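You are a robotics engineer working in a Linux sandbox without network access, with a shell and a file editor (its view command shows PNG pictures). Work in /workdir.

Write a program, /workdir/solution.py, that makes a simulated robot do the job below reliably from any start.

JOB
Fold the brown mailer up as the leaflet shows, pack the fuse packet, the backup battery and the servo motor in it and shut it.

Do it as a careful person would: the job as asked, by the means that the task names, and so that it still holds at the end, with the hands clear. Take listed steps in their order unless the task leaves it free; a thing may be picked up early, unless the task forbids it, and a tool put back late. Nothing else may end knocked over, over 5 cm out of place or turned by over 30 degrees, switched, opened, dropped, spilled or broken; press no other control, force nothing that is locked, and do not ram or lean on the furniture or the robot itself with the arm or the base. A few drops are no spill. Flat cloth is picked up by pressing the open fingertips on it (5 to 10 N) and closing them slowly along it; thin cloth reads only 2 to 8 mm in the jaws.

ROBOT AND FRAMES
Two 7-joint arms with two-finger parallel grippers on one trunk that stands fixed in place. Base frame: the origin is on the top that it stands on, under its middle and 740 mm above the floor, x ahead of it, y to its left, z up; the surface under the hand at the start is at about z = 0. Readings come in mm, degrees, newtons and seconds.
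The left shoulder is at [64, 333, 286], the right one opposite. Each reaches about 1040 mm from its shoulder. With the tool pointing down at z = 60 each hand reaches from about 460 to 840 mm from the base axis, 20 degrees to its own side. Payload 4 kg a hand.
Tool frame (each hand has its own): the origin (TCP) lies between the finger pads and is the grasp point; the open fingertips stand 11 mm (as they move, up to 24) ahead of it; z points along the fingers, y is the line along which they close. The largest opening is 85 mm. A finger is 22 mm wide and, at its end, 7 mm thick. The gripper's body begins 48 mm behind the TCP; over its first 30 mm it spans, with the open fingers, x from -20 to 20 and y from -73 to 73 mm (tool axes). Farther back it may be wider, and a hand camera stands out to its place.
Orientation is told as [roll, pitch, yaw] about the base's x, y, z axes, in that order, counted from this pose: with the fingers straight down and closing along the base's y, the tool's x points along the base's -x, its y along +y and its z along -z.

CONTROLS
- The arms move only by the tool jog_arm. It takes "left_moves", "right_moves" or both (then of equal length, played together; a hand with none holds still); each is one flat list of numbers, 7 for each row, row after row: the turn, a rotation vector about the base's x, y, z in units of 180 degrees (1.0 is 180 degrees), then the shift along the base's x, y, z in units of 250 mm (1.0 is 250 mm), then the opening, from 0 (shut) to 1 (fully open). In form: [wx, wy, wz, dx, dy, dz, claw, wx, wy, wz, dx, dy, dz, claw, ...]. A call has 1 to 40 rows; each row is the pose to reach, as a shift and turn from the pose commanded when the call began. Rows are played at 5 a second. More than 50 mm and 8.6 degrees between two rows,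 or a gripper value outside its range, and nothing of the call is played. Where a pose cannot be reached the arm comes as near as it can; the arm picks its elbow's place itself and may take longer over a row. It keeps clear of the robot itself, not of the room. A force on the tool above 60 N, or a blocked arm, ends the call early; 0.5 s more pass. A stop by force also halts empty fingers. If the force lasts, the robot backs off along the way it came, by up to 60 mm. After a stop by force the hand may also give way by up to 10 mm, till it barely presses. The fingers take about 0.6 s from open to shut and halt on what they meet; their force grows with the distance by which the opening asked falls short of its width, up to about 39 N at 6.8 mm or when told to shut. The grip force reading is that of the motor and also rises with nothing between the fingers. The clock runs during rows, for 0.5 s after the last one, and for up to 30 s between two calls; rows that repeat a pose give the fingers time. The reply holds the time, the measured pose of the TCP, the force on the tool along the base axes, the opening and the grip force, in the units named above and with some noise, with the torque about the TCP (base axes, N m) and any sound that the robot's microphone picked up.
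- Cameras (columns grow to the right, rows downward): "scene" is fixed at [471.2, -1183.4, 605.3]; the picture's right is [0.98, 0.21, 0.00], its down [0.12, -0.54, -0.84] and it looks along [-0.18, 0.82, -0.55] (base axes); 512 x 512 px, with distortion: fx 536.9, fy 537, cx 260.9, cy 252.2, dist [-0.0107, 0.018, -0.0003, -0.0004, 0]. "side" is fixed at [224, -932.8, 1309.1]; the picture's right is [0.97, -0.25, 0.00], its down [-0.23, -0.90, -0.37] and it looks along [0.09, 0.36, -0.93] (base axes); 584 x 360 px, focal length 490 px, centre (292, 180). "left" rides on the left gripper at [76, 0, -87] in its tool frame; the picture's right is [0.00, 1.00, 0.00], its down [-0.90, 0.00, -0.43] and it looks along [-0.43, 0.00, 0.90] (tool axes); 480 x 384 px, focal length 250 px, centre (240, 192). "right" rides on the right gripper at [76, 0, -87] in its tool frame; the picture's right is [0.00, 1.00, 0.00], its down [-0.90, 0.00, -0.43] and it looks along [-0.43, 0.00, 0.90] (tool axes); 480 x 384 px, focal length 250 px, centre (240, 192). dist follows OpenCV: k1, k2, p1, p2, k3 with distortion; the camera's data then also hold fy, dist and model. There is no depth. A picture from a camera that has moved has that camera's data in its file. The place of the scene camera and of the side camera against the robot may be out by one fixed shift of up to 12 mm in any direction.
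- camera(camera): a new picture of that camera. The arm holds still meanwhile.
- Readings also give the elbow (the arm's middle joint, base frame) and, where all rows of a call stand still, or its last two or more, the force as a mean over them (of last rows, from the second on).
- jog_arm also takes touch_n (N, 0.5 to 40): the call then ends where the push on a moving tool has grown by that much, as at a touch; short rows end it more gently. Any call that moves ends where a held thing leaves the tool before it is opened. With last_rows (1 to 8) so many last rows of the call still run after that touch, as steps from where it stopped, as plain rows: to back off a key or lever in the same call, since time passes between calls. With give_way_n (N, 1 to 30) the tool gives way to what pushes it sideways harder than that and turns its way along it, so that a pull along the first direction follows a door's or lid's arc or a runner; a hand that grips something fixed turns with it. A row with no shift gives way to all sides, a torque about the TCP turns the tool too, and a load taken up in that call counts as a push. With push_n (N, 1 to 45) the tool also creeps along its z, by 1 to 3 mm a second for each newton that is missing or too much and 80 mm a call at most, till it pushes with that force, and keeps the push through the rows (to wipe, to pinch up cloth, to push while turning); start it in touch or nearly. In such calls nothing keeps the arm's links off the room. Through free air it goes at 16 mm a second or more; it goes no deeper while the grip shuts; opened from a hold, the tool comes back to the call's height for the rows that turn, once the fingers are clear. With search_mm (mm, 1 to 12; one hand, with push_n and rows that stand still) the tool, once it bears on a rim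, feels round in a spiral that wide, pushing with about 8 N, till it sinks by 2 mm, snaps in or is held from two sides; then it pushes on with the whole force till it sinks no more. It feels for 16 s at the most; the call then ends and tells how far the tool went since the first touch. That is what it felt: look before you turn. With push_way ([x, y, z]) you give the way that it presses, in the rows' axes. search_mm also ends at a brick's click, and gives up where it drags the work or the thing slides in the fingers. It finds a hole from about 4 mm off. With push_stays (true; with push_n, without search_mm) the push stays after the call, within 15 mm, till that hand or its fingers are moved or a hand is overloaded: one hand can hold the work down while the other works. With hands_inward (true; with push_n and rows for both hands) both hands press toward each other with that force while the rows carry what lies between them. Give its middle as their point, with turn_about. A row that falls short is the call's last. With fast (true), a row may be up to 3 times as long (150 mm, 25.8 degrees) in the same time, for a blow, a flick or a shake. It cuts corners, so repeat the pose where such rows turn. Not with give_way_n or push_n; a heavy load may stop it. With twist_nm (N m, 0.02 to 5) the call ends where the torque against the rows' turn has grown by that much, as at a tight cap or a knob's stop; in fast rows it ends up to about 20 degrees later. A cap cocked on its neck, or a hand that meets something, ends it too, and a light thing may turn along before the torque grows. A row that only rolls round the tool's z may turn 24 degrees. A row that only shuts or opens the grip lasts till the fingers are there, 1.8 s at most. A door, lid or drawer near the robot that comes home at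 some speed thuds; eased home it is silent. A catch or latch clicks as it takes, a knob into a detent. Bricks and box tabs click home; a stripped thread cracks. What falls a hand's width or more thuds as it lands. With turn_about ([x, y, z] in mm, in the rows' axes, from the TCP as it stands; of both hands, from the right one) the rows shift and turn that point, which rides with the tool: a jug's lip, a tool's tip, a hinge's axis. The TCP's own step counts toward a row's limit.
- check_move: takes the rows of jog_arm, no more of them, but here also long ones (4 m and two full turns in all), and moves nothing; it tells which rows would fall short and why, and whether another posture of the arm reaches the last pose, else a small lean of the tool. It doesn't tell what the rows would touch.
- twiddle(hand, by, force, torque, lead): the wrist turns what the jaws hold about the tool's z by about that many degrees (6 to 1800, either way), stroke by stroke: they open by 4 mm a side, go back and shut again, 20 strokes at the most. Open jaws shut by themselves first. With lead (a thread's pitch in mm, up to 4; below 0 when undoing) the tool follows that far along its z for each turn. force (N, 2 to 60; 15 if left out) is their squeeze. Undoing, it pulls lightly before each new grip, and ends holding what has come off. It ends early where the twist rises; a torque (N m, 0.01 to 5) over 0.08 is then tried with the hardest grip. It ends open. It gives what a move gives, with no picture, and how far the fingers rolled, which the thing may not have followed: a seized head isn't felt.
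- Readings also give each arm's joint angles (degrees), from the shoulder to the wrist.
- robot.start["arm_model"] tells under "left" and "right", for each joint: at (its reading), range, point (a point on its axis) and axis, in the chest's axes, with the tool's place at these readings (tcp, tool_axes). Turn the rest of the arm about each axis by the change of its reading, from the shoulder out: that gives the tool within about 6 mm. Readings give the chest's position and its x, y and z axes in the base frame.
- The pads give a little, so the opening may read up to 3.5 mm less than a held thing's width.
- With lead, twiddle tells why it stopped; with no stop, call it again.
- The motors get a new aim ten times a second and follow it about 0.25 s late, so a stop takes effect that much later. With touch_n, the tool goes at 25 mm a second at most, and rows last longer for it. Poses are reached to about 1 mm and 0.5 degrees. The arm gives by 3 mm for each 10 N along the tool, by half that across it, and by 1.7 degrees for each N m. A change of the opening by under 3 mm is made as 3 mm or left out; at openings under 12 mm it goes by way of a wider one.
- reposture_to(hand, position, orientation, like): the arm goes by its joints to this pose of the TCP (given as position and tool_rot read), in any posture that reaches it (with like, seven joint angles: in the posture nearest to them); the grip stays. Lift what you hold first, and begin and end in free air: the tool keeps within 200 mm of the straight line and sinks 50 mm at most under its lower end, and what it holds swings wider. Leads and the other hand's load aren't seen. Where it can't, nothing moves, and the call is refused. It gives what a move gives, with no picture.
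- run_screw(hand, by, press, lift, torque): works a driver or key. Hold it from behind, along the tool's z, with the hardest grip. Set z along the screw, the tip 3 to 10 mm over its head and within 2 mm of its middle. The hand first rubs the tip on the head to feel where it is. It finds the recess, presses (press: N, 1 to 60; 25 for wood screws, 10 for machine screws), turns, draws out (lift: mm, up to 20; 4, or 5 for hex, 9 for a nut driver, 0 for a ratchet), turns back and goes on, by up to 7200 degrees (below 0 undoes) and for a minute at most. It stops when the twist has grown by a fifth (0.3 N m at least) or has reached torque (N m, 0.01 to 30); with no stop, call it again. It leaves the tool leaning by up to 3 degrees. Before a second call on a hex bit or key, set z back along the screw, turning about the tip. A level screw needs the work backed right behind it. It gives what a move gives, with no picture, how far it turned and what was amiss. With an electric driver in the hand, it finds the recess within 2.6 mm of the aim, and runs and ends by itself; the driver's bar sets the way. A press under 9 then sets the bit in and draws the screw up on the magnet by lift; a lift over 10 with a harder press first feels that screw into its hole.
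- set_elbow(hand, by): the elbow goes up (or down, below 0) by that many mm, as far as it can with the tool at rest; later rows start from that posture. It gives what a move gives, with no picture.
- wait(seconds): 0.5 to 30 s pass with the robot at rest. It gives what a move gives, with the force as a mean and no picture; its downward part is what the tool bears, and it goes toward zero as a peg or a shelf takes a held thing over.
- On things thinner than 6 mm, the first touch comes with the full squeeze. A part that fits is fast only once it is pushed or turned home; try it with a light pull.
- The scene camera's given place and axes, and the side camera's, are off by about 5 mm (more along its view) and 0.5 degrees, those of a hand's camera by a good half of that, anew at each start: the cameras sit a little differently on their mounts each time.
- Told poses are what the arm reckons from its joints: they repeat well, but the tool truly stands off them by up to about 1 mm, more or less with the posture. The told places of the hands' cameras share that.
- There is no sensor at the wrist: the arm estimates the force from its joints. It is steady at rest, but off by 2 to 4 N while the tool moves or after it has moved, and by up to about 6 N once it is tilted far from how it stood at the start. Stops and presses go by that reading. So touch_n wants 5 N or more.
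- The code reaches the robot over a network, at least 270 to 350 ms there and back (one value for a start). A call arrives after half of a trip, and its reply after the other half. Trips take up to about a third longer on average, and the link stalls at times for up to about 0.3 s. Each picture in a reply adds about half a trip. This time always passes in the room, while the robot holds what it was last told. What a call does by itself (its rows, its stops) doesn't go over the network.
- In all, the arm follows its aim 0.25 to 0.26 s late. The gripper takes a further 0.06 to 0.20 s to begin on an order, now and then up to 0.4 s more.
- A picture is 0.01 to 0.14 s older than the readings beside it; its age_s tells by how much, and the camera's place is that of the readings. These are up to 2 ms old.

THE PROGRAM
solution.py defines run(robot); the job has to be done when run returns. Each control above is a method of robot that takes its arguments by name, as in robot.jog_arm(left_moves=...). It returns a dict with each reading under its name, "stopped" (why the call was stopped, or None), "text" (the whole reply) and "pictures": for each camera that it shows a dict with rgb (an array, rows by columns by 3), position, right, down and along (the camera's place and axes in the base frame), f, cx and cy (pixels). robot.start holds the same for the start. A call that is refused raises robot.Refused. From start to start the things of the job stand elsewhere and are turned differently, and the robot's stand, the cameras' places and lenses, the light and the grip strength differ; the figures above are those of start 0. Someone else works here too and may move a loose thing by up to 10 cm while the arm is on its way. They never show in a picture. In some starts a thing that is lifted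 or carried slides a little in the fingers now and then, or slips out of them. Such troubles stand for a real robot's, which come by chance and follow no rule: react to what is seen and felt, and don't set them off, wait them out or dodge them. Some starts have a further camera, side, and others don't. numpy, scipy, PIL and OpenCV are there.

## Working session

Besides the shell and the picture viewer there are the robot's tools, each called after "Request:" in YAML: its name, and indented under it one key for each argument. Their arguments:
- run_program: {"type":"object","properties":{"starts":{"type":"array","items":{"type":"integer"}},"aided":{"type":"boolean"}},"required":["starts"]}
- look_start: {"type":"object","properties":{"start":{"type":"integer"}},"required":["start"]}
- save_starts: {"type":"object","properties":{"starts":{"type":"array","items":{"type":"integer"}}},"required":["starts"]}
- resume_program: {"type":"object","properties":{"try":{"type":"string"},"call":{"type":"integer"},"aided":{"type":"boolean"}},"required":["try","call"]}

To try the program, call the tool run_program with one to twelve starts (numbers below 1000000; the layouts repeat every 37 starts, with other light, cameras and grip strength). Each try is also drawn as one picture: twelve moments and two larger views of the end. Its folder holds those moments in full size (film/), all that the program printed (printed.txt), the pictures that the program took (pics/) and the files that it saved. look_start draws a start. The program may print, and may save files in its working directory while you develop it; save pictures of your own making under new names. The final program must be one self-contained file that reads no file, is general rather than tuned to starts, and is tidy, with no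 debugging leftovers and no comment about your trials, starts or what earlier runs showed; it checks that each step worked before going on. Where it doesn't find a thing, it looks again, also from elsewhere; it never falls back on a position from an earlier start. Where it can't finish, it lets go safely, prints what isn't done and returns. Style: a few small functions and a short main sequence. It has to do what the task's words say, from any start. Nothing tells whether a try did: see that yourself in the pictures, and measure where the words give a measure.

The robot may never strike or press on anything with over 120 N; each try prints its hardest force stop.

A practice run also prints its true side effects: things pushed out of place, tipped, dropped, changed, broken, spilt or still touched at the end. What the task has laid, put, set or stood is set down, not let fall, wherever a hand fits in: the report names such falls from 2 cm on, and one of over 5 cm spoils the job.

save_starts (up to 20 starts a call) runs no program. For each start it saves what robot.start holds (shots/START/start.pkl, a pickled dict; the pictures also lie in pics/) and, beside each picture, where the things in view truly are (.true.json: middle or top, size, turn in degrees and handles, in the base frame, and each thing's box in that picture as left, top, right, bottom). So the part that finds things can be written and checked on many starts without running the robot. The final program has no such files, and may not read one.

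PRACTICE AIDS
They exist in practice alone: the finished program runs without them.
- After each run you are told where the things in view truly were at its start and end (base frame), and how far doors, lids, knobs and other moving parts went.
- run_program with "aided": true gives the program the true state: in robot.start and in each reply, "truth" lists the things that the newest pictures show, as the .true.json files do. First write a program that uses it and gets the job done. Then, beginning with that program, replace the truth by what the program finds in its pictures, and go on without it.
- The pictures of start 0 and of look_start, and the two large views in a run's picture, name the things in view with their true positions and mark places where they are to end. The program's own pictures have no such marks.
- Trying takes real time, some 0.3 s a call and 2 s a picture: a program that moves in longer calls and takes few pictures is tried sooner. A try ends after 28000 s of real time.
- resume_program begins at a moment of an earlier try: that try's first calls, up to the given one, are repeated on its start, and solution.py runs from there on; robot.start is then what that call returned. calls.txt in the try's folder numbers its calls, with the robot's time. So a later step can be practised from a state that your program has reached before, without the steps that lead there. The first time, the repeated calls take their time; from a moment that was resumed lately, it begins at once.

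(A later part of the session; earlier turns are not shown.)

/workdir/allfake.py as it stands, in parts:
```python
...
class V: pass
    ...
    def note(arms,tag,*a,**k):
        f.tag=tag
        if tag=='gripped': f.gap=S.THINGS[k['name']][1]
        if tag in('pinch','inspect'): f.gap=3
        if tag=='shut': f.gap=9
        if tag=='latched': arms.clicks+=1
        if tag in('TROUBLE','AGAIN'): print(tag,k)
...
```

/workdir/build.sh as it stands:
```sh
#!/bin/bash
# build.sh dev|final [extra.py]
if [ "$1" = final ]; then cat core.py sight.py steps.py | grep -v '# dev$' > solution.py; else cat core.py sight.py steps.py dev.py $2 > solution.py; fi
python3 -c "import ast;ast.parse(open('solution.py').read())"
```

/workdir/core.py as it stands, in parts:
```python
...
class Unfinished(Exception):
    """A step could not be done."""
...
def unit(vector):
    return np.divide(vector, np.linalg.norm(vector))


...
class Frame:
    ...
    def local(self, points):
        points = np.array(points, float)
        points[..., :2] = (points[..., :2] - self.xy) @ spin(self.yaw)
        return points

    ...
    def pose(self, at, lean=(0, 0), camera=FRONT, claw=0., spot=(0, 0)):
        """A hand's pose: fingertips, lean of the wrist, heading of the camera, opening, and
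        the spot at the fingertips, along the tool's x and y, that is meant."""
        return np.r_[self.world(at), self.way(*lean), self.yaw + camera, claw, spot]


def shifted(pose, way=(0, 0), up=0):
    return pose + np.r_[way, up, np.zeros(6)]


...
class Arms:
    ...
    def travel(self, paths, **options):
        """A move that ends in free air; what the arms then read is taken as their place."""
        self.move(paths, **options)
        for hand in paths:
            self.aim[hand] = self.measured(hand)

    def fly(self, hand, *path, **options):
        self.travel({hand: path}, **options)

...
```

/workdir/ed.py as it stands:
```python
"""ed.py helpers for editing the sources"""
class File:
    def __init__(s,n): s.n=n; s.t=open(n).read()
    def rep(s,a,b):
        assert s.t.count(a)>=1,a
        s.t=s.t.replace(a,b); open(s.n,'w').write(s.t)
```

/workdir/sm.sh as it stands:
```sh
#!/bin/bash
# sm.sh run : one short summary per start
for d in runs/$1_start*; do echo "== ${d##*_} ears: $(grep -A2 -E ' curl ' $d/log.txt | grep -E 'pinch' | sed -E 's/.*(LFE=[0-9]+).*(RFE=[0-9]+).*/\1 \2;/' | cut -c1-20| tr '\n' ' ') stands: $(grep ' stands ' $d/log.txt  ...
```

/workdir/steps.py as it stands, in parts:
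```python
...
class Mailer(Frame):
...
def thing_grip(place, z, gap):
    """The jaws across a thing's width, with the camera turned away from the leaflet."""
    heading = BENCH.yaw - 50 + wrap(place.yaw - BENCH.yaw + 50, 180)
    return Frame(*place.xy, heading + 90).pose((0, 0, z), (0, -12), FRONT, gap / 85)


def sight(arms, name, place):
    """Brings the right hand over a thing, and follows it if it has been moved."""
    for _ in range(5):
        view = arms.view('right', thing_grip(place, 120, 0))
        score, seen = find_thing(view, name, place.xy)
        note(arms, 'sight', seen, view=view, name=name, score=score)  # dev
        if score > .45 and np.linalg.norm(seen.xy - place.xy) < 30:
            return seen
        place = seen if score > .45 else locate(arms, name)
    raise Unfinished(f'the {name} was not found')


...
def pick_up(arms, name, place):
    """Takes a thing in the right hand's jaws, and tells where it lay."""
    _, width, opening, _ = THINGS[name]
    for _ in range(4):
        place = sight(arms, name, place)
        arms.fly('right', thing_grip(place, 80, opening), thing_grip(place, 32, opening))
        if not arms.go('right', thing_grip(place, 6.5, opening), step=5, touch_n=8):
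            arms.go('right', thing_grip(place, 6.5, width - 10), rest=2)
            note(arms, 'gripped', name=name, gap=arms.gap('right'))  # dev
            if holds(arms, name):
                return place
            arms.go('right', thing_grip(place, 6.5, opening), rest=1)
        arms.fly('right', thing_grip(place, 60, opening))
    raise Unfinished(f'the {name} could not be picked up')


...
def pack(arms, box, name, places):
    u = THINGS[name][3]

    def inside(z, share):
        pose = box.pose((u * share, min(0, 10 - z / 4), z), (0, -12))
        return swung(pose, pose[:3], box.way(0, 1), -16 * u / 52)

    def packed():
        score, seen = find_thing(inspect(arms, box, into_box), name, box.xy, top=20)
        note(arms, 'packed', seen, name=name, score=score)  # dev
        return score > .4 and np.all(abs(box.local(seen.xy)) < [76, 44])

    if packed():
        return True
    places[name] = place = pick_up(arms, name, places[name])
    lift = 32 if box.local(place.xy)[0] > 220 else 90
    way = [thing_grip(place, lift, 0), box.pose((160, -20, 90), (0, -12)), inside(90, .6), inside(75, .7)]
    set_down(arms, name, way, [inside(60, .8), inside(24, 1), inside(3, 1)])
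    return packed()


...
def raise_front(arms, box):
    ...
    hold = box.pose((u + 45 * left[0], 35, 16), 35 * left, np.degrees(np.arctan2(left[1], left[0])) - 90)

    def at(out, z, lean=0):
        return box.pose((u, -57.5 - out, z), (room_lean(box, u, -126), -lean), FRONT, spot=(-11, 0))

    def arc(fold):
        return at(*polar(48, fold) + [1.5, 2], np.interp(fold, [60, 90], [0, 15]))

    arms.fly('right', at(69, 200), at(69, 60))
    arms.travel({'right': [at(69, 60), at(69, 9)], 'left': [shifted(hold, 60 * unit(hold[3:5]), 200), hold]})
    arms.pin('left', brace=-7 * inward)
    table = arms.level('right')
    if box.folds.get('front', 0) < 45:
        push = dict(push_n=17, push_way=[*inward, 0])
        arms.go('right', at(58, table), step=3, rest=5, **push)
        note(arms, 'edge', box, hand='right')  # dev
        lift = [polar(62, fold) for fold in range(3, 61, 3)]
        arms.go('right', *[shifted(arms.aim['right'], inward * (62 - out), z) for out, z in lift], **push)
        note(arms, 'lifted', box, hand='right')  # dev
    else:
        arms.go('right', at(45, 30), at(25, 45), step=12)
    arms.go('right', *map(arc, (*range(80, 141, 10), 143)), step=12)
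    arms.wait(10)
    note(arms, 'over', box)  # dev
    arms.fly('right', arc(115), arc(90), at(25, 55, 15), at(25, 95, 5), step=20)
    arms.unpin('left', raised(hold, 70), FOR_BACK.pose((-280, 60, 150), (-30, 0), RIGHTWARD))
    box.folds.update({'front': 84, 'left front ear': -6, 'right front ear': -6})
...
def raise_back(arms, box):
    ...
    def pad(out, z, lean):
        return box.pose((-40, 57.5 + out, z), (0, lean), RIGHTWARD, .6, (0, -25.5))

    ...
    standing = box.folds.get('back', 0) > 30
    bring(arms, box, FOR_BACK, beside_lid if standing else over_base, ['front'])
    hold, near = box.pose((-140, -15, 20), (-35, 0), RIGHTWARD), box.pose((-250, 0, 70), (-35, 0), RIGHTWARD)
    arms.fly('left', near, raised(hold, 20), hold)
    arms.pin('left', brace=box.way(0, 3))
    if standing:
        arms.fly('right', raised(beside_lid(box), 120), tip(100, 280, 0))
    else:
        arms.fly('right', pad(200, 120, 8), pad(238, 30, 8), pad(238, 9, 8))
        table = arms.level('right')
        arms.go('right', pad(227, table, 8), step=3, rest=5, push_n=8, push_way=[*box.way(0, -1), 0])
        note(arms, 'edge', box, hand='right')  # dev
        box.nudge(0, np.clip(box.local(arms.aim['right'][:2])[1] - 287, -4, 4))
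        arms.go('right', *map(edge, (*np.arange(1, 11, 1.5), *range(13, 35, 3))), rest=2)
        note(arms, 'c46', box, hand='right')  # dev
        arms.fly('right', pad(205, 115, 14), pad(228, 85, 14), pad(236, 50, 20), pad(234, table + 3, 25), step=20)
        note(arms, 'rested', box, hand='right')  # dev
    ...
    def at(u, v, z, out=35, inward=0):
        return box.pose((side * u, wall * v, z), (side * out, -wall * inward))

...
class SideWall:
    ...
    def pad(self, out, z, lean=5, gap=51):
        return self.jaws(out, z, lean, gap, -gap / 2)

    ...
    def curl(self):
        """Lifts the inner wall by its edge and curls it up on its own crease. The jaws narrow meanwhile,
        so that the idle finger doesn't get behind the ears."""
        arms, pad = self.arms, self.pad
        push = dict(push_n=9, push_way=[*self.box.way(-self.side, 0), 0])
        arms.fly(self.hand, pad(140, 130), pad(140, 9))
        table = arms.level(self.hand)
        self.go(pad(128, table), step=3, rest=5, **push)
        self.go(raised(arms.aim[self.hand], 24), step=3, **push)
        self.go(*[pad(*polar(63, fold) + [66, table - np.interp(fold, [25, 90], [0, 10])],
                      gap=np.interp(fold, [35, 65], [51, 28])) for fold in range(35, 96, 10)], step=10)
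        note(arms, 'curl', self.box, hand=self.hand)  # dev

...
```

```bash
cd /workdir; cat > e4.py <<'EOF'
from ed import File
s=File('steps.py')
s.rep('''    arms.fly('right', at(69, 200), at(69, 60))
    arms.travel({'right': [at(69, 60), at(69, 9)], 'left': [shifted(hold, 60 * unit(hold[3:5]), 200), hold]})
''','''    arms.fly('right', at(75, 200), at(75, 60))
    arms.travel({'right': [at(75, 60), at(75, 9)], 'left': [shifted(hold, 60 * unit(hold[3:5]), 200), hold]})
''')
s.rep('''        note(arms, 'edge', box, hand='right')  # dev
        lift = ''','''        note(arms, 'edge', box, hand='right')  # dev
        if box.local(arms.aim['right'][:2])[1] > -105:
            raise Unfinished('the fingers missed the edge')
        lift = ''')
s.rep("pad(200, 120, 8), pad(238, 30, 8), pad(238, 9, 8)","pad(200, 120, 8), pad(240, 30, 8), pad(240, 9, 8)")
s.rep("arms.fly(self.hand, pad(140, 130), pad(140, 9))","arms.fly(self.hand, pad(142, 130), pad(142, 9))")
s.rep('''    lift = 32 if box.local(place.xy)[0] > 220 else 90
    way = [thing_grip(place, lift, 0), box.pose((160, -20, 90), (0, -12)), inside(90, .6), inside(75, .7)]
''','''    lift = 32 if box.local(place.xy)[0] > 200 else 90
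    beside = [box.pose((170, -20, z), (0, -12)) for z in (lift, 90)]
    way = [thing_grip(place, lift, 0), *beside, inside(90, .6), inside(75, .7)]
''')
s.rep('''    for _ in range(4):
        try:''','''    for _ in range(5):
        try:''')
EOF
python3 e4.py; ./build.sh dev; python3 allfake.py 2>/dev/null > allfake.out; grep -v -E 'after (shut|astride|latched)\] l|^   t' allfake.out | cut -c1-150 | awk '/^==/{h=$0; next} {if(h){print h; h=""} print}' | head -50
```

```text
(no output)
```

```bash
cd /workdir; grep -c '^==' allfake.out; grep -c '^   t' allfake.out; cp steps.py old/steps_080.py; cp sight.py old/sight_080.py
```

```text
37
37
```

Request:
run_program:
  starts: [63,64,65,66,67,68,69,70]
  aided: true

```text
start 63: the program ran to its end; ended at 743 s after 305 calls; force stops 0; side effects: none; picture: runs/080_start63/film.png
truly, at the start (base frame, mm): brown mailer middle [321.0, -450.0, 2.0], turned -46.0 degrees; fuse packet middle [606.0, -466.0, 9.0], turned 72.0 degrees; brown mailer inside top [324.0, -448.0, 3.0], turned -46.0 degrees; backup battery middle [405.0, -712.0, 9.0], turned 104.0 degrees; servo motor middle [560.0, -530.0, 9.0], turned 127.0 degrees; leaflet middle [627.0, -189.0, 133.0], turned -50.0 degrees; brown mailer right wall top middle [435.0, -570.0, 2.0], turned to 0.0 degrees (shut 90.0, open 0.0); brown mailer right outer wall middle [411.0, -545.0, 2.0], turned to -0.0 degrees (shut 90.0, open 0.0); brown mailer right inner wall middle [459.0, -595.0, 2.0], turned to 0.0 degrees (shut 90.0, open 0.0); brown mailer right front ear middle [341.0, -598.0, 2.0], turned to -0.0 degrees (shut 90.0, open 0.0); brown mailer right back ear middle [468.0, -477.0, 2.0], turned to 0.0 degrees (shut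 90.0, open 0.0); brown mailer front wall middle [257.0, -512.0, 2.0], turned to 0.0 degrees (shut 90.0, open 0.0); brown mailer tuck flap middle [510.0, -271.0, 2.0], turned to -0.0 degrees (shut 90.0, open 0.0); brown mailer back wall middle [386.0, -389.0, 2.0], turned to -0.0 degrees (shut 90.0, open 0.0); brown mailer right lid wing middle [526.0, -408.0, 2.0], turned to 0.0 degrees (shut 90.0, open 0.0); brown mailer left lid wing middle [373.0, -249.0, 2.0], turned to 0.0 degrees (shut 90.0, open 0.0)
truly, at the end (base frame, mm): brown mailer middle [407.0, -304.0, 2.0], turned -49.0 degrees; fuse packet middle [370.0, -265.0, 12.0], turned 42.0 degrees; brown mailer inside top [410.0, -301.0, 3.0], turned -49.0 degrees; backup battery middle [443.0, -342.0, 12.0], turned 41.0 degrees; servo motor middle [398.0, -309.0, 12.0], turned 42.0 degrees; pink cloth middle [146.0, -24.0, 17.0], its own corners [[87.0, -79.0, 1.0], [165.0, -61.0, 1.0], [229.0, 74.0, 1.0], [116.0, 59.0, 6.0]], 26% lying open; brown mailer right wall top middle [469.0, -376.0, 65.0], turned to 89.5 degrees (shut 90.0, open 0.0); brown mailer right front ear middle [445.0, -397.0, 32.0], turned to 89.5 degrees (shut 90.0, open 0.0); brown mailer right lid wing middle [464.0, -368.0, 39.0], turned to 92.3 degrees (shut 90.0, open 0.0); brown mailer lid middle [407.0, -304.0, 62.0], turned to 91.2 degrees (shut 90.0, open 0.0); brown mailer right outer wall middle [471.0, -378.0, 33.0], turned to 89.6 degrees (shut 90.0, open 0.0); brown mailer right inner wall middle [467.0, -373.0, 34.0], turned to 89.8 degrees (shut 90.0, open 0.0); brown mailer front wall middle [363.0, -342.0, 33.0], turned to 89.3 degrees (shut 90.0, open 0.0); brown mailer tuck flap middle [365.0, -340.0, 32.0], turned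 to 88.4 degrees (shut 90.0, open 0.0); brown mailer left wall top middle [344.0, -232.0, 64.0], turned to 92.0 degrees (shut 90.0, open 0.0); brown mailer right back ear middle [493.0, -355.0, 31.0], turned to 89.5 degrees (shut 90.0, open 0.0)
truly, parts that move: brown mailer right wall top turns from 90 (shut) to 0 (open) degrees: 0 at the start, 0 to 91.3 on the way, 89.5 at the end; brown mailer right outer wall turns from 90 (shut) to 0 (open) degrees: -0 at the start, -0 to 90.4 on the way, 89.6 at the end; brown mailer right inner wall turns from 90 (shut) to 0 (open) degrees: 0 at the start, 0 to 127.6 on the way, 89.8 at the end; brown mailer right front ear turns from 90 (shut) to 0 (open) degrees: -0 at the start, -12.6 to 149.9 on the way, 89.5 at the end; brown mailer right back ear turns from 90 (shut) to 0 (open) degrees: 0 at the start, -38.6 to 145.9 on the way, 89.5 at the end; brown mailer front wall turns from 90 (shut) to 0 (open) degrees: 0 at the start, 0 to 141 on the way, 89.3 at the end; brown mailer tuck flap turns from 90 (shut) to 0 (open) degrees: -0 at the start, -0 to 126.5 on the way, 88.4 at the end; brown mailer back wall turns from 90 (shut) to 0 (open) degrees: -0 at the start, -0 to 150.8 on the way, 91.1 at the end

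start 64: the program ran to its end; ended at 766 s after 315 calls; force stops 0; side effects: none; picture: runs/080_start64/film.png
truly, at the start (base frame, mm): brown mailer middle [250.0, -416.0, 2.0], turned -73.0 degrees; fuse packet middle [515.0, -578.0, 9.0], turned -169.0 degrees; brown mailer inside top [254.0, -415.0, 3.0], turned -73.0 degrees; backup battery middle [602.0, -464.0, 9.0], turned 107.0 degrees; servo motor middle [431.0, -663.0, 9.0], turned -110.0 degrees; brown mailer right lid wing middle [451.0, -470.0, 2.0], turned to 0.0 degrees (shut 90.0, open 0.0); brown mailer right back ear middle [369.0, -506.0, 2.0], turned to 0.0 degrees (shut 90.0, open 0.0); brown mailer lid middle [419.0, -364.0, 2.0], turned to -0.0 degrees (shut 90.0, open 0.0); brown mailer back wall middle [335.0, -390.0, 2.0], turned to -0.0 degrees (shut 90.0, open 0.0); brown mailer right outer wall middle [288.0, -541.0, 2.0], turned to -0.0 degrees (shut 90.0, open 0.0); brown mailer right wall top middle [298.0, -574.0, 2.0], turned to 0.0 degrees (shut 90.0, open 0.0); brown mailer tuck flap middle [499.0, -340.0, 2.0], turned to -0.0 degrees (shut 90.0, open 0.0); brown mailer right inner wall middle [309.0, -607.0, 2.0], turned to 0.0 degrees (shut 90.0, open 0.0); leaflet middle [625.0, -197.0, 133.0], turned -47.0 degrees; brown mailer left lid wing middle [386.0, -259.0, 2.0], turned to 0.0 degrees (shut 90.0, open 0.0); brown mailer right front ear middle [202.0, -557.0, 2.0], turned to -0.0 degrees (shut 90.0, open 0.0)
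truly, at the end (base frame, mm): brown mailer middle [416.0, -299.0, 2.0], turned -51.0 degrees; fuse packet middle [381.0, -259.0, 12.0], turned -140.0 degrees; brown mailer inside top [419.0, -297.0, 3.0], turned -51.0 degrees; backup battery middle [449.0, -342.0, 12.0], turned 38.0 degrees; servo motor middle [424.0, -297.0, 12.0], turned -141.0 degrees; pink cloth middle [146.0, -24.0, 17.0], its own corners [[87.0, -79.0, 1.0], [165.0, -61.0, 1.0], [229.0, 74.0, 1.0], [116.0, 59.0, 6.0]], 26% lying open; brown mailer right wall top middle [475.0, -374.0, 65.0], turned to 87.7 degrees (shut 90.0, open 0.0); brown mailer right lid wing middle [470.0, -366.0, 39.0], turned to 92.4 degrees (shut 90.0, open 0.0); brown mailer right outer wall middle [477.0, -376.0, 33.0], turned to 89.6 degrees (shut 90.0, open 0.0); brown mailer lid middle [416.0, -299.0, 62.0], turned to 91.2 degrees (shut 90.0, open 0.0); brown mailer front wall middle [371.0, -336.0, 33.0], turned to 89.2 degrees (shut 90.0, open 0.0); brown mailer tuck flap middle [373.0, -334.0, 32.0], turned to 88.4 degrees (shut 90.0, open 0.0); brown mailer left wall top middle [356.0, -225.0, 65.0], turned to 90.8 degrees (shut 90.0, open 0.0); brown mailer right back ear middle [500.0, -354.0, 31.0], turned to 89.5 degrees (shut 90.0, open 0.0); blue cloth middle [-11.0, -152.0, 23.0], its own corners [[-11.0, -145.0, 1.0], [40.0, -192.0, 1.0], [78.0, -187.0, 3.0], [-72.0, -102.0, 16.0]], 18% lying open; brown mailer left outer wall middle [354.0, -223.0, 33.0], turned to 89.6 degrees (shut 90.0, open 0.0)
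truly, parts that move: brown mailer right lid wing turns from 90 (shut) to 0 (open) degrees: 0 at the start, -0.3 to 168.3 on the way, 92.4 at the end; brown mailer right back ear turns from 90 (shut) to 0 (open) degrees: 0 at the start, -38.4 to 143.2 on the way, 89.5 at the end; brown mailer lid turns from 90 (shut) to 0 (open) degrees: -0 at the start, -12.1 to 91.2 on the way, 91.2 at the end; brown mailer back wall turns from 90 (shut) to 0 (open) degrees: -0 at the start, -0.1 to 150.7 on the way, 91.2 at the end; brown mailer right outer wall turns from 90 (shut) to 0 (open) degrees: -0 at the start, -0.3 to 90.5 on the way, 89.6 at the end; brown mailer right wall top turns from 90 (shut) to 0 (open) degrees: 0 at the start, 0 to 89.5 on the way, 87.7 at the end; brown mailer tuck flap turns from 90 (shut) to 0 (open) degrees: -0 at the start, -0 to 126.9 on the way, 88.4 at the end; brown mailer right inner wall turns from 90 (shut) to 0 (open) degrees: 0 at the start, 0 to 125.6 on the way, 91.6 at the end

start 65: the program ran to its end; ended at 736 s after 314 calls; force stops 0; side effects: none; picture: runs/080_start65/film.png
truly, at the start (base frame, mm): brown mailer middle [250.0, -396.0, 2.0], turned -22.0 degrees; fuse packet middle [383.0, -596.0, 9.0], turned 89.0 degrees; brown mailer inside top [252.0, -392.0, 3.0], turned -22.0 degrees; backup battery middle [551.0, -402.0, 9.0], turned -124.0 degrees; servo motor middle [451.0, -666.0, 9.0], turned 132.0 degrees; leaflet middle [576.0, -124.0, 133.0], turned -45.0 degrees; brown mailer tuck flap middle [346.0, -154.0, 2.0], turned to -0.0 degrees (shut 90.0, open 0.0); brown mailer right front ear middle [330.0, -522.0, 2.0], turned to -0.0 degrees (shut 90.0, open 0.0); brown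 mailer front wall middle [217.0, -478.0, 2.0], turned to 0.0 degrees (shut 90.0, open 0.0); brown mailer lid middle [315.0, -232.0, 2.0], turned to -0.0 degrees (shut 90.0, open 0.0); pink cloth middle [146.0, -24.0, 17.0], its own corners [[87.0, -79.0, 1.0], [165.0, -61.0, 1.0], [229.0, 74.0, 1.0], [116.0, 59.0, 6.0]], 26% lying open; brown mailer left lid wing middle [212.0, -191.0, 2.0], turned to 0.0 degrees (shut 90.0, open 0.0); brown mailer right lid wing middle [418.0, -272.0, 2.0], turned to 0.0 degrees (shut 90.0, open 0.0); brown mailer left front ear middle [106.0, -433.0, 2.0], turned to -0.0 degrees (shut 90.0, open 0.0); brown mailer back wall middle [283.0, -313.0, 2.0], turned to -0.0 degrees (shut 90.0, open 0.0); brown mailer right outer wall middle [371.0, -443.0, 2.0], turned to -0.0 degrees (shut 90.0, open 0.0)
truly, at the end (base frame, mm): brown mailer middle [414.0, -301.0, 2.0], turned -50.0 degrees; fuse packet middle [377.0, -260.0, 12.0], turned 41.0 degrees; brown mailer inside top [417.0, -299.0, 3.0], turned -50.0 degrees; backup battery middle [447.0, -340.0, 12.0], turned -139.0 degrees; servo motor middle [404.0, -305.0, 12.0], turned 41.0 degrees; pink cloth middle [146.0, -24.0, 17.0], its own corners [[87.0, -79.0, 1.0], [165.0, -61.0, 1.0], [229.0, 74.0, 1.0], [116.0, 59.0, 6.0]], 26% lying open; brown mailer right wall top middle [476.0, -374.0, 65.0], turned to 87.2 degrees (shut 90.0, open 0.0); brown mailer right front ear middle [451.0, -395.0, 32.0], turned to 89.5 degrees (shut 90.0, open 0.0); brown mailer right lid wing middle [470.0, -365.0, 39.0], turned to 95.3 degrees (shut 90.0, open 0.0); brown mailer lid middle [414.0, -301.0, 62.0], turned to 91.2 degrees (shut 90.0, open 0.0); brown mailer right outer wall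 middle [478.0, -376.0, 33.0], turned to 89.6 degrees (shut 90.0, open 0.0); brown mailer right inner wall middle [473.0, -371.0, 34.0], turned to 92.1 degrees (shut 90.0, open 0.0); brown mailer front wall middle [370.0, -339.0, 33.0], turned to 89.2 degrees (shut 90.0, open 0.0); brown mailer tuck flap middle [372.0, -337.0, 32.0], turned to 88.4 degrees (shut 90.0, open 0.0); brown mailer left wall top middle [352.0, -229.0, 64.0], turned to 91.5 degrees (shut 90.0, open 0.0); brown mailer right back ear middle [500.0, -353.0, 31.0], turned to 89.5 degrees (shut 90.0, open 0.0)
truly, parts that move: brown mailer tuck flap turns from 90 (shut) to 0 (open) degrees: -0 at the start, -0 to 115.8 on the way, 88.4 at the end; brown mailer right front ear turns from 90 (shut) to 0 (open) degrees: -0 at the start, -25.6 to 153.5 on the way, 89.5 at the end; brown mailer front wall turns from 90 (shut) to 0 (open) degrees: 0 at the start, 0 to 145.7 on the way, 89.2 at the end; brown mailer lid turns from 90 (shut) to 0 (open) degrees: -0 at the start, -11.6 to 91.2 on the way, 91.2 at the end; brown mailer left lid wing turns from 90 (shut) to 0 (open) degrees: 0 at the start, -7.6 to 168.7 on the way, 95.9 at the end; brown mailer right lid wing turns from 90 (shut) to 0 (open) degrees: 0 at the start, -0.9 to 170.3 on the way, 95.3 at the end; brown mailer left front ear turns from 90 (shut) to 0 (open) degrees: -0 at the start, -11.3 to 147.9 on the way, 89.6 at the end; brown mailer back wall turns from 90 (shut) to 0 (open) degrees: -0 at the start, -0 to 151.1 on the way, 91.2 at the end

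start 66: the program ran to its end; ended at 714 s after 299 calls; force stops 0; side effects: none; picture: runs/080_start66/film.png
truly, at the start (base frame, mm): brown mailer middle [288.0, -367.0, 2.0], turned -17.0 degrees; fuse packet middle [461.0, -622.0, 9.0], turned -38.0 degrees; brown mailer inside top [289.0, -363.0, 3.0], turned -17.0 degrees; backup battery middle [574.0, -440.0, 9.0], turned -62.0 degrees; servo motor middle [382.0, -696.0, 9.0], turned -124.0 degrees; brown mailer tuck flap middle [364.0, -118.0, 2.0], turned to -0.0 degrees (shut 90.0, open 0.0); brown mailer lid middle [340.0, -198.0, 2.0], turned to -0.0 degrees (shut 90.0, open 0.0); leaflet middle [604.0, -162.0, 133.0], turned -49.0 degrees; brown mailer left lid wing middle [234.0, -165.0, 2.0], turned to 0.0 degrees (shut 90.0, open 0.0); pink cloth middle [146.0, -24.0, 17.0], its own corners [[87.0, -79.0, 1.0], [165.0, -61.0, 1.0], [229.0, 74.0, 1.0], [116.0, 59.0, 6.0]], 26% lying open; brown mailer right lid wing middle [445.0, -230.0, 2.0], turned to 0.0 degrees (shut 90.0, open 0.0); brown mailer right front ear middle [377.0, -486.0, 2.0], turned to -0.0 degrees (shut 90.0, open 0.0); brown mailer front wall middle [262.0, -452.0, 2.0], turned to 0.0 degrees (shut 90.0, open 0.0); brown mailer right outer wall middle [412.0, -405.0, 2.0], turned to -0.0 degrees (shut 90.0, open 0.0); brown mailer right wall top middle [445.0, -415.0, 2.0], turned to 0.0 degrees (shut 90.0, open 0.0); brown mailer back wall middle [314.0, -282.0, 2.0], turned to -0.0 degrees (shut 90.0, open 0.0)
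truly, at the end (base frame, mm): brown mailer middle [418.0, -302.0, 2.0], turned -51.0 degrees; fuse packet middle [383.0, -261.0, 12.0], turned -141.0 degrees; brown mailer inside top [421.0, -300.0, 3.0], turned -51.0 degrees; backup battery middle [451.0, -342.0, 12.0], turned -141.0 degrees; servo motor middle [426.0, -299.0, 12.0], turned -141.0 degrees; pink cloth middle [146.0, -24.0, 17.0], its own corners [[87.0, -79.0, 1.0], [165.0, -61.0, 1.0], [229.0, 74.0, 1.0], [116.0, 59.0, 6.0]], 26% lying open; brown mailer right wall top middle [477.0, -377.0, 64.0], turned to 91.9 degrees (shut 90.0, open 0.0); brown mailer right front ear middle [452.0, -397.0, 32.0], turned to 89.5 degrees (shut 90.0, open 0.0); brown mailer right lid wing middle [472.0, -369.0, 39.0], turned to 93.0 degrees (shut 90.0, open 0.0); brown mailer lid middle [418.0, -302.0, 62.0], turned to 91.1 degrees (shut 90.0, open 0.0); brown mailer right outer wall middle [479.0, -379.0, 33.0], turned to 89.6 degrees (shut 90.0, open 0.0); brown mailer right inner wall middle [475.0, -374.0, 33.0], turned to 87.4 degrees (shut 90.0, open 0.0); brown mailer front wall middle [372.0, -339.0, 33.0], turned to 89.2 degrees (shut 90.0, open 0.0); brown mailer tuck flap middle [375.0, -337.0, 32.0], turned to 88.5 degrees (shut 90.0, open 0.0); brown mailer left wall top middle [358.0, -228.0, 65.0], turned to 85.4 degrees (shut 90.0, open 0.0); brown mailer right back ear middle [502.0, -357.0, 31.0], turned to 89.5 degrees (shut 90.0, open 0.0)
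truly, parts that move: brown mailer tuck flap turns from 90 (shut) to 0 (open) degrees: -0 at the start, -0 to 125.7 on the way, 88.5 at the end; brown mailer lid turns from 90 (shut) to 0 (open) degrees: -0 at the start, -9.7 to 91.2 on the way, 91.1 at the end; brown mailer left lid wing turns from 90 (shut) to 0 (open) degrees: 0 at the start, -15 to 168.7 on the way, 96 at the end; brown mailer right lid wing turns from 90 (shut) to 0 (open) degrees: 0 at the start, -0.5 to 170.3 on the way, 93 at the end; brown mailer right front ear turns from 90 (shut) to 0 (open) degrees: -0 at the start, -24.6 to 151 on the way, 89.5 at the end; brown mailer front wall turns from 90 (shut) to 0 (open) degrees: 0 at the start, 0 to 145.3 on the way, 89.2 at the end; brown mailer right outer wall turns from 90 (shut) to 0 (open) degrees: -0 at the start, -0 to 90.5 on the way, 89.6 at the end; brown mailer right wall top turns from 90 (shut) to 0 (open) degrees: 0 at the start, -0.1 to 93.2 on the way, 91.9 at the end

start 67: the program ran to its end; ended at 711 s after 298 calls; force stops 0; side effects: none; picture: runs/080_start67/film.png
truly, at the start (base frame, mm): brown mailer middle [275.0, -420.0, 2.0], turned -44.0 degrees; fuse packet middle [561.0, -420.0, 9.0], turned -88.0 degrees; brown mailer inside top [278.0, -417.0, 3.0], turned -44.0 degrees; backup battery middle [469.0, -638.0, 9.0], turned 5.0 degrees; servo motor middle [595.0, -505.0, 9.0], turned 75.0 degrees; leaflet middle [573.0, -132.0, 133.0], turned -49.0 degrees; brown mailer right inner wall middle [419.0, -558.0, 2.0], turned to 0.0 degrees (shut 90.0, open 0.0); brown mailer right wall top middle [394.0, -534.0, 2.0], turned to 0.0 degrees (shut 90.0, open 0.0); brown mailer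 right outer wall middle [369.0, -510.0, 2.0], turned to -0.0 degrees (shut 90.0, open 0.0); brown mailer right back ear middle [423.0, -440.0, 2.0], turned to 0.0 degrees (shut 90.0, open 0.0); brown mailer right front ear middle [302.0, -567.0, 2.0], turned to -0.0 degrees (shut 90.0, open 0.0); brown mailer right lid wing middle [477.0, -368.0, 2.0], turned to 0.0 degrees (shut 90.0, open 0.0); model arm forearm middle [820.0, -670.0, 213.0], turned to -0.0 degrees (shut -15.0, open 95.0); model arm hand middle [820.0, -682.0, 270.0], turned to -0.0 degrees (shut -15.0, open 90.0); model arm upper link middle [820.0, -660.0, 129.0], turned to -0.0 degrees (shut -15.0, open 55.0); brown mailer back wall middle [336.0, -356.0, 2.0], turned to -0.0 degrees (shut 90.0, open 0.0)
truly, at the end (base frame, mm): brown mailer middle [413.0, -302.0, 2.0], turned -51.0 degrees; fuse packet middle [379.0, -261.0, 12.0], turned -140.0 degrees; brown mailer inside top [416.0, -299.0, 3.0], turned -51.0 degrees; backup battery middle [449.0, -342.0, 12.0], turned 40.0 degrees; servo motor middle [404.0, -306.0, 12.0], turned 39.0 degrees; pink cloth middle [146.0, -24.0, 17.0], its own corners [[87.0, -79.0, 1.0], [165.0, -61.0, 1.0], [229.0, 74.0, 1.0], [116.0, 59.0, 6.0]], 26% lying open; brown mailer right wall top middle [473.0, -375.0, 65.0], turned to 84.0 degrees (shut 90.0, open 0.0); brown mailer right front ear middle [448.0, -396.0, 32.0], turned to 89.5 degrees (shut 90.0, open 0.0); brown mailer right lid wing middle [467.0, -367.0, 39.0], turned to 94.5 degrees (shut 90.0, open 0.0); brown mailer right inner wall middle [471.0, -373.0, 34.0], turned to 95.3 degrees (shut 90.0, open 0.0); brown mailer right outer wall middle [475.0, -378.0, 33.0], turned to 89.6 degrees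 (shut 90.0, open 0.0); brown mailer lid middle [413.0, -301.0, 62.0], turned to 91.2 degrees (shut 90.0, open 0.0); brown mailer front wall middle [368.0, -338.0, 33.0], turned to 89.3 degrees (shut 90.0, open 0.0); brown mailer tuck flap middle [370.0, -336.0, 32.0], turned to 88.4 degrees (shut 90.0, open 0.0); brown mailer left wall top middle [353.0, -228.0, 64.0], turned to 91.9 degrees (shut 90.0, open 0.0); brown mailer right back ear middle [497.0, -356.0, 31.0], turned to 89.5 degrees (shut 90.0, open 0.0)
truly, parts that move: brown mailer right inner wall turns from 90 (shut) to 0 (open) degrees: 0 at the start, 0 to 126.2 on the way, 95.3 at the end; brown mailer right wall top turns from 90 (shut) to 0 (open) degrees: 0 at the start, -0.2 to 86 on the way, 84 at the end; brown mailer right outer wall turns from 90 (shut) to 0 (open) degrees: -0 at the start, -0 to 90.4 on the way, 89.6 at the end; brown mailer right back ear turns from 90 (shut) to 0 (open) degrees: 0 at the start, -37.3 to 145 on the way, 89.5 at the end; brown mailer right front ear turns from 90 (shut) to 0 (open) degrees: -0 at the start, -18 to 151.2 on the way, 89.5 at the end; brown mailer right lid wing turns from 90 (shut) to 0 (open) degrees: 0 at the start, -0.4 to 172 on the way, 94.5 at the end; model arm forearm turns from -15 (shut) to 95 (open) degrees: -0 at the start, -0 to -0 on the way, -0 at the end; model arm hand turns from -15 (shut) to 90 (open) degrees: -0 at the start, -0 to -0 on the way, -0 at the end

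start 68: the program ran to its end; ended at 732 s after 305 calls; force stops 0; side effects: none; picture: runs/080_start68/film.png
truly, at the start (base frame, mm): brown mailer middle [228.0, -396.0, 2.0], turned -50.0 degrees; fuse packet middle [515.0, -485.0, 9.0], turned 38.0 degrees; brown mailer inside top [231.0, -393.0, 3.0], turned -50.0 degrees; backup battery middle [493.0, -602.0, 9.0], turned 4.0 degrees; servo motor middle [406.0, -673.0, 9.0], turned -52.0 degrees; leaflet middle [587.0, -135.0, 133.0], turned -47.0 degrees; brown mailer right inner wall middle [356.0, -548.0, 2.0], turned to 0.0 degrees (shut 90.0, open 0.0); brown mailer right wall top middle [334.0, -522.0, 2.0], turned to 0.0 degrees (shut 90.0, open 0.0); brown mailer right outer wall middle [312.0, -495.0, 2.0], turned to -0.0 degrees (shut 90.0, open 0.0); brown mailer tuck flap middle [428.0, -229.0, 2.0], turned to -0.0 degrees (shut 90.0, open 0.0); brown mailer right back ear middle [373.0, -432.0, 2.0], turned to 0.0 degrees (shut 90.0, open 0.0); brown mailer right front ear middle [238.0, -544.0, 2.0], turned to -0.0 degrees (shut 90.0, open 0.0); brown mailer right lid wing middle [435.0, -367.0, 2.0], turned to 0.0 degrees (shut 90.0, open 0.0); brown mailer lid middle [364.0, -282.0, 2.0], turned to -0.0 degrees (shut 90.0, open 0.0); brown mailer left lid wing middle [294.0, -197.0, 2.0], turned to 0.0 degrees (shut 90.0, open 0.0); model arm forearm middle [820.0, -670.0, 213.0], turned to -0.0 degrees (shut -15.0, open 95.0)
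truly, at the end (base frame, mm): brown mailer middle [410.0, -302.0, 2.0], turned -49.0 degrees; fuse packet middle [374.0, -263.0, 12.0], turned 43.0 degrees; brown mailer inside top [413.0, -300.0, 3.0], turned -49.0 degrees; backup battery middle [447.0, -342.0, 12.0], turned 42.0 degrees; servo motor middle [420.0, -298.0, 12.0], turned -137.0 degrees; pink cloth middle [146.0, -24.0, 17.0], its own corners [[87.0, -79.0, 1.0], [165.0, -61.0, 1.0], [229.0, 74.0, 1.0], [116.0, 59.0, 6.0]], 26% lying open; brown mailer right wall top middle [473.0, -374.0, 65.0], turned to 86.2 degrees (shut 90.0, open 0.0); brown mailer right front ear middle [448.0, -395.0, 32.0], turned to 89.5 degrees (shut 90.0, open 0.0); brown mailer right lid wing middle [467.0, -366.0, 39.0], turned to 92.2 degrees (shut 90.0, open 0.0); brown mailer lid middle [410.0, -302.0, 62.0], turned to 91.1 degrees (shut 90.0, open 0.0); brown mailer right outer wall middle [475.0, -376.0, 33.0], turned to 89.6 degrees (shut 90.0, open 0.0); brown mailer right inner wall middle [470.0, -371.0, 34.0], turned to 93.2 degrees (shut 90.0, open 0.0); brown mailer front wall middle [366.0, -341.0, 33.0], turned to 89.2 degrees (shut 90.0, open 0.0); brown mailer tuck flap middle [369.0, -339.0, 32.0], turned to 88.5 degrees (shut 90.0, open 0.0); brown mailer left wall top middle [347.0, -231.0, 65.0], turned to 90.5 degrees (shut 90.0, open 0.0); brown mailer right back ear middle [496.0, -353.0, 31.0], turned to 89.5 degrees (shut 90.0, open 0.0)
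truly, parts that move: brown mailer right inner wall turns from 90 (shut) to 0 (open) degrees: 0 at the start, 0 to 126.1 on the way, 93.2 at the end; brown mailer right wall top turns from 90 (shut) to 0 (open) degrees: 0 at the start, -0.4 to 87.8 on the way, 86.2 at the end; brown mailer right outer wall turns from 90 (shut) to 0 (open) degrees: -0 at the start, -0.2 to 90.5 on the way, 89.6 at the end; brown mailer tuck flap turns from 90 (shut) to 0 (open) degrees: -0 at the start, -0 to 127.1 on the way, 88.5 at the end; brown mailer right back ear turns from 90 (shut) to 0 (open) degrees: 0 at the start, -37.3 to 145.6 on the way, 89.5 at the end; brown mailer right front ear turns from 90 (shut) to 0 (open) degrees: -0 at the start, -11.6 to 148.4 on the way, 89.5 at the end; brown mailer right lid wing turns from 90 (shut) to 0 (open) degrees: 0 at the start, -0.5 to 169.6 on the way, 92.2 at the end; brown mailer lid turns from 90 (shut) to 0 (open) degrees: -0 at the start, -10.7 to 91.2 on the way, 91.1 at the end

start 69: the program ran to its end; ended at 780 s after 315 calls; force stops 0; side effects: none; picture: runs/080_start69/film.png
truly, at the start (base frame, mm): brown mailer middle [275.0, -456.0, 2.0], turned -42.0 degrees; fuse packet middle [554.0, -586.0, 9.0], turned 154.0 degrees; brown mailer inside top [277.0, -453.0, 3.0], turned -42.0 degrees; backup battery middle [574.0, -482.0, 9.0], turned 74.0 degrees; servo motor middle [393.0, -705.0, 9.0], turned 34.0 degrees; brown mailer right wall top middle [398.0, -565.0, 2.0], turned to 0.0 degrees (shut 90.0, open 0.0); brown mailer right outer wall middle [372.0, -542.0, 2.0], turned to -0.0 degrees (shut 90.0, open 0.0); brown mailer right inner wall middle [423.0, -588.0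, 2.0], turned to 0.0 degrees (shut 90.0, open 0.0); leaflet middle [569.0, -142.0, 133.0], turned -52.0 degrees; brown mailer right back ear middle [423.0, -470.0, 2.0], turned to 0.0 degrees (shut 90.0, open 0.0); brown mailer right front ear middle [306.0, -601.0, 2.0], turned to -0.0 degrees (shut 90.0, open 0.0); brown mailer right lid wing middle [475.0, -397.0, 2.0], turned to 0.0 degrees (shut 90.0, open 0.0); brown mailer back wall middle [334.0, -389.0, 2.0], turned to -0.0 degrees (shut 90.0, open 0.0); brown mailer left lid wing middle [310.0, -250.0, 2.0], turned to 0.0 degrees (shut 90.0, open 0.0); pink cloth middle [146.0, -24.0, 17.0], its own corners [[87.0, -79.0, 1.0], [165.0, -61.0, 1.0], [229.0, 74.0, 1.0], [116.0, 59.0, 6.0]], 26% lying open; brown mailer front wall middle [216.0, -522.0, 2.0], turned to 0.0 degrees (shut 90.0, open 0.0)
truly, at the end (base frame, mm): brown mailer middle [417.0, -300.0, 2.0], turned -49.0 degrees; fuse packet middle [378.0, -260.0, 12.0], turned 42.0 degrees; brown mailer inside top [420.0, -297.0, 3.0], turned -49.0 degrees; backup battery middle [450.0, -338.0, 12.0], turned 43.0 degrees; servo motor middle [406.0, -304.0, 12.0], turned 42.0 degrees; pink cloth middle [146.0, -24.0, 17.0], its own corners [[87.0, -79.0, 1.0], [165.0, -61.0, 1.0], [229.0, 74.0, 1.0], [116.0, 59.0, 6.0]], 26% lying open; brown mailer right wall top middle [479.0, -371.0, 64.0], turned to 92.3 degrees (shut 90.0, open 0.0); brown mailer right front ear middle [455.0, -393.0, 32.0], turned to 89.5 degrees (shut 90.0, open 0.0); brown mailer right lid wing middle [474.0, -364.0, 39.0], turned to 93.5 degrees (shut 90.0, open 0.0); brown mailer lid middle [417.0, -300.0, 62.0], turned to 91.1 degrees (shut 90.0, open 0.0); brown mailer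 front wall middle [373.0, -338.0, 33.0], turned to 89.2 degrees (shut 90.0, open 0.0); brown mailer right outer wall middle [482.0, -374.0, 33.0], turned to 89.6 degrees (shut 90.0, open 0.0); brown mailer right inner wall middle [477.0, -368.0, 33.0], turned to 87.1 degrees (shut 90.0, open 0.0); brown mailer tuck flap middle [375.0, -336.0, 32.0], turned to 88.5 degrees (shut 90.0, open 0.0); brown mailer left wall top middle [354.0, -229.0, 64.0], turned to 92.6 degrees (shut 90.0, open 0.0); brown mailer right back ear middle [503.0, -351.0, 31.0], turned to 89.5 degrees (shut 90.0, open 0.0)
truly, parts that move: brown mailer right wall top turns from 90 (shut) to 0 (open) degrees: 0 at the start, 0 to 94.9 on the way, 92.3 at the end; brown mailer right outer wall turns from 90 (shut) to 0 (open) degrees: -0 at the start, -0.9 to 90.4 on the way, 89.6 at the end; brown mailer right inner wall turns from 90 (shut) to 0 (open) degrees: 0 at the start, 0 to 127.3 on the way, 87.1 at the end; brown mailer right back ear turns from 90 (shut) to 0 (open) degrees: 0 at the start, -40 to 146.9 on the way, 89.5 at the end; brown mailer right front ear turns from 90 (shut) to 0 (open) degrees: -0 at the start, -25.9 to 152 on the way, 89.5 at the end; brown mailer right lid wing turns from 90 (shut) to 0 (open) degrees: 0 at the start, -0.7 to 168.6 on the way, 93.5 at the end; brown mailer back wall turns from 90 (shut) to 0 (open) degrees: -0 at the start, -0 to 151.2 on the way, 91.2 at the end; brown mailer left lid wing turns from 90 (shut) to 0 (open) degrees: 0 at the start, -16.7 to 169.7 on the way, 93.9 at the end

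start 70: the program ran to its end; ended at 777 s after 316 calls; force stops 1, the hardest at 60 N; side effects: none; picture: runs/080_start70/film.png
truly, at the start (base frame, mm): brown mailer middle [318.0, -444.0, 2.0], turned -69.0 degrees; fuse packet middle [503.0, -657.0, 9.0], turned -113.0 degrees; brown mailer inside top [322.0, -442.0, 3.0], turned -69.0 degrees; backup battery middle [641.0, -555.0, 9.0], turned -105.0 degrees; servo motor middle [449.0, -722.0, 9.0], turned 118.0 degrees; brown mailer right inner wall middle [388.0, -630.0, 2.0], turned to 0.0 degrees (shut 90.0, open 0.0); brown mailer right back ear middle [443.0, -526.0, 2.0], turned to 0.0 degrees (shut 90.0, open 0.0); brown mailer right wall top middle [376.0, -598.0, 2.0], turned to 0.0 degrees (shut 90.0, open 0.0); brown mailer right outer wall middle [364.0, -565.0, 2.0], turned to -0.0 degrees (shut 90.0, open 0.0); leaflet middle [607.0, -165.0, 133.0], turned -42.0 degrees; brown mailer right lid wing middle [523.0, -485.0, 2.0], turned to 0.0 degrees (shut 90.0, open 0.0); brown mailer right front ear middle [278.0, -587.0, 2.0], turned to -0.0 degrees (shut 90.0, open 0.0); brown mailer back wall middle [402.0, -412.0, 2.0], turned to -0.0 degrees (shut 90.0, open 0.0); brown mailer lid middle [484.0, -382.0, 2.0], turned to -0.0 degrees (shut 90.0, open 0.0); brown mailer front wall middle [235.0, -475.0, 2.0], turned to 0.0 degrees (shut 90.0, open 0.0); brown mailer tuck flap middle [562.0, -352.0, 2.0], turned to -0.0 degrees (shut 90.0, open 0.0)
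truly, at the end (base frame, mm): brown mailer middle [414.0, -300.0, 2.0], turned -49.0 degrees; fuse packet middle [378.0, -259.0, 12.0], turned -139.0 degrees; servo motor middle [405.0, -304.0, 12.0], turned 42.0 degrees; pink cloth middle [181.0, -59.0, 17.0], its own corners [[122.0, -114.0, 1.0], [200.0, -96.0, 1.0], [264.0, 38.0, 1.0], [152.0, 24.0, 6.0]], 26% lying open; brown mailer right wall top middle [477.0, -372.0, 65.0], turned to 88.0 degrees (shut 90.0, open 0.0); brown mailer right front ear middle [452.0, -393.0, 32.0], turned to 89.5 degrees (shut 90.0, open 0.0); brown mailer right lid wing middle [470.0, -363.0, 39.0], turned to 96.5 degrees (shut 90.0, open 0.0); brown mailer lid middle [415.0, -300.0, 62.0], turned to 91.1 degrees (shut 90.0, open 0.0); brown mailer front wall middle [371.0, -338.0, 33.0], turned to 89.2 degrees (shut 90.0, open 0.0); brown mailer right outer wall middle [479.0, -374.0, 33.0], turned to 89.6 degrees (shut 90.0, open 0.0); brown mailer right inner wall middle [474.0, -369.0, 34.0], turned to 91.3 degrees (shut 90.0, open 0.0); brown mailer tuck flap middle [373.0, -336.0, 32.0], turned to 88.5 degrees (shut 90.0, open 0.0); brown mailer left wall top middle [352.0, -228.0, 64.0], turned to 92.1 degrees (shut 90.0, open 0.0); blue cloth middle [24.0, -187.0, 23.0], its own corners [[24.0, -181.0, 1.0], [75.0, -227.0, 1.0], [113.0, -222.0, 3.0], [-37.0, -138.0, 16.0]], 18% lying open; brown mailer right back ear middle [500.0, -351.0, 31.0], turned to 89.5 degrees (shut 90.0, open 0.0); brown mailer left outer wall middle [350.0, -226.0, 33.0], turned to 89.6 degrees (shut 90.0, open 0.0)
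truly, parts that move: brown mailer right inner wall turns from 90 (shut) to 0 (open) degrees: 0 at the start, 0 to 127.5 on the way, 91.3 at the end; brown mailer right back ear turns from 90 (shut) to 0 (open) degrees: 0 at the start, -38.2 to 146.5 on the way, 89.5 at the end; brown mailer right wall top turns from 90 (shut) to 0 (open) degrees: 0 at the start, -0.1 to 90 on the way, 88 at the end; brown mailer right outer wall turns from 90 (shut) to 0 (open) degrees: -0 at the start, -0.1 to 90.4 on the way, 89.6 at the end; brown mailer right lid wing turns from 90 (shut) to 0 (open) degrees: 0 at the start, -0.9 to 171.9 on the way, 96.5 at the end; brown mailer right front ear turns from 90 (shut) to 0 (open) degrees: -0 at the start, -8.8 to 149.2 on the way, 89.5 at the end; brown mailer back wall turns from 90 (shut) to 0 (open) degrees: -0 at the start, -0 to 150.7 on the way, 91.2 at the end; brown mailer lid turns from 90 (shut) to 0 (open) degrees: -0 at the start, -12 to 91.2 on the way, 91.1 at the end
```

```bash
cd /workdir; ./sm.sh 080
```

```text
== start63 ears: LFE=81 RFE=81; LFE=81 RFE=90;  stands: 3873 3881  wing: [ 0 -1 -1] 9.2 [-4  1  0] 9.6  conf: 1966 707 1689  lid 90  minshare 0.73 0.73 0.73 
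== start64 ears: LFE=83 RFE=80; LFE=83 RFE=90;  stands: 4193 3985  wing: [1 1 2] 9.9 [-3  1 -1] 10.3  conf: 1878 576 1561  lid 90  minshare 0.74 0.76 0.76 
== start65 ears: LFE=81 RFE=83; LFE=81 RFE=90;  stands: 3940 3890  wing: [ 5  1 -1] 9.2 [-4 -2  2] 9.5  conf: 2030 619 1719  lid 90  minshare 0.68 0.71 0.71 
== start66 ears: LFE=80 RFE=83; LFE=80 RFE=90;  stands: 4017 3857  wing: [ 2 -1  0] 9.3 [-1  0 -2] 9.6  conf: 1724 496 1732  lid 90  minshare 0.7 0.73 0.74 
== start67 ears: LFE=83 RFE=83; LFE=83 RFE=90;  stands: 3978 3866  wing: [5 2 1] 7.8 [-4  1  2] 8.7  conf: 1987 510 1364  lid 90  minshare 0.71 0.72 0.74 
== start68 ears: LFE=83 RFE=81; LFE=83 RFE=90;  stands: 4107 4021  wing: [ 1 -3 -1] 9.2 [ 2 -1  1] 8.0  conf: 2020 757 1731  lid 90  minshare 0.69 0.7 0.71 
== start69 ears: LFE=81 RFE=84; LFE=81 RFE=90;  stands: 4032 4092  wing: [ 1 -3  1] 10.1 [-3  0 -1] 9.2  conf: 1794 481 1723  lid 90  minshare 0.69 0.72 0.72 
#53 t133 AGAIN what=raising the front wall 
== start70 ears: LFE=82 RFE=83; LFE=82 RFE=90;  stands: 4011 3822  wing: [ 2 -1  0] 8.0 [-5  1 -2] 8.8  conf: 1754 634 1741  lid 90  minshare 0.69 0.72 0.72 
#17 t45 TROUBLE what=raising the front wall why=a hand was held up (stopped in row 7 (left hand): the force on the tool passed its limit at 60 N (the 
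#32 t74 AGAIN what=raising the front wall 
#190 t476 AGAIN what=locking the left wall 
```

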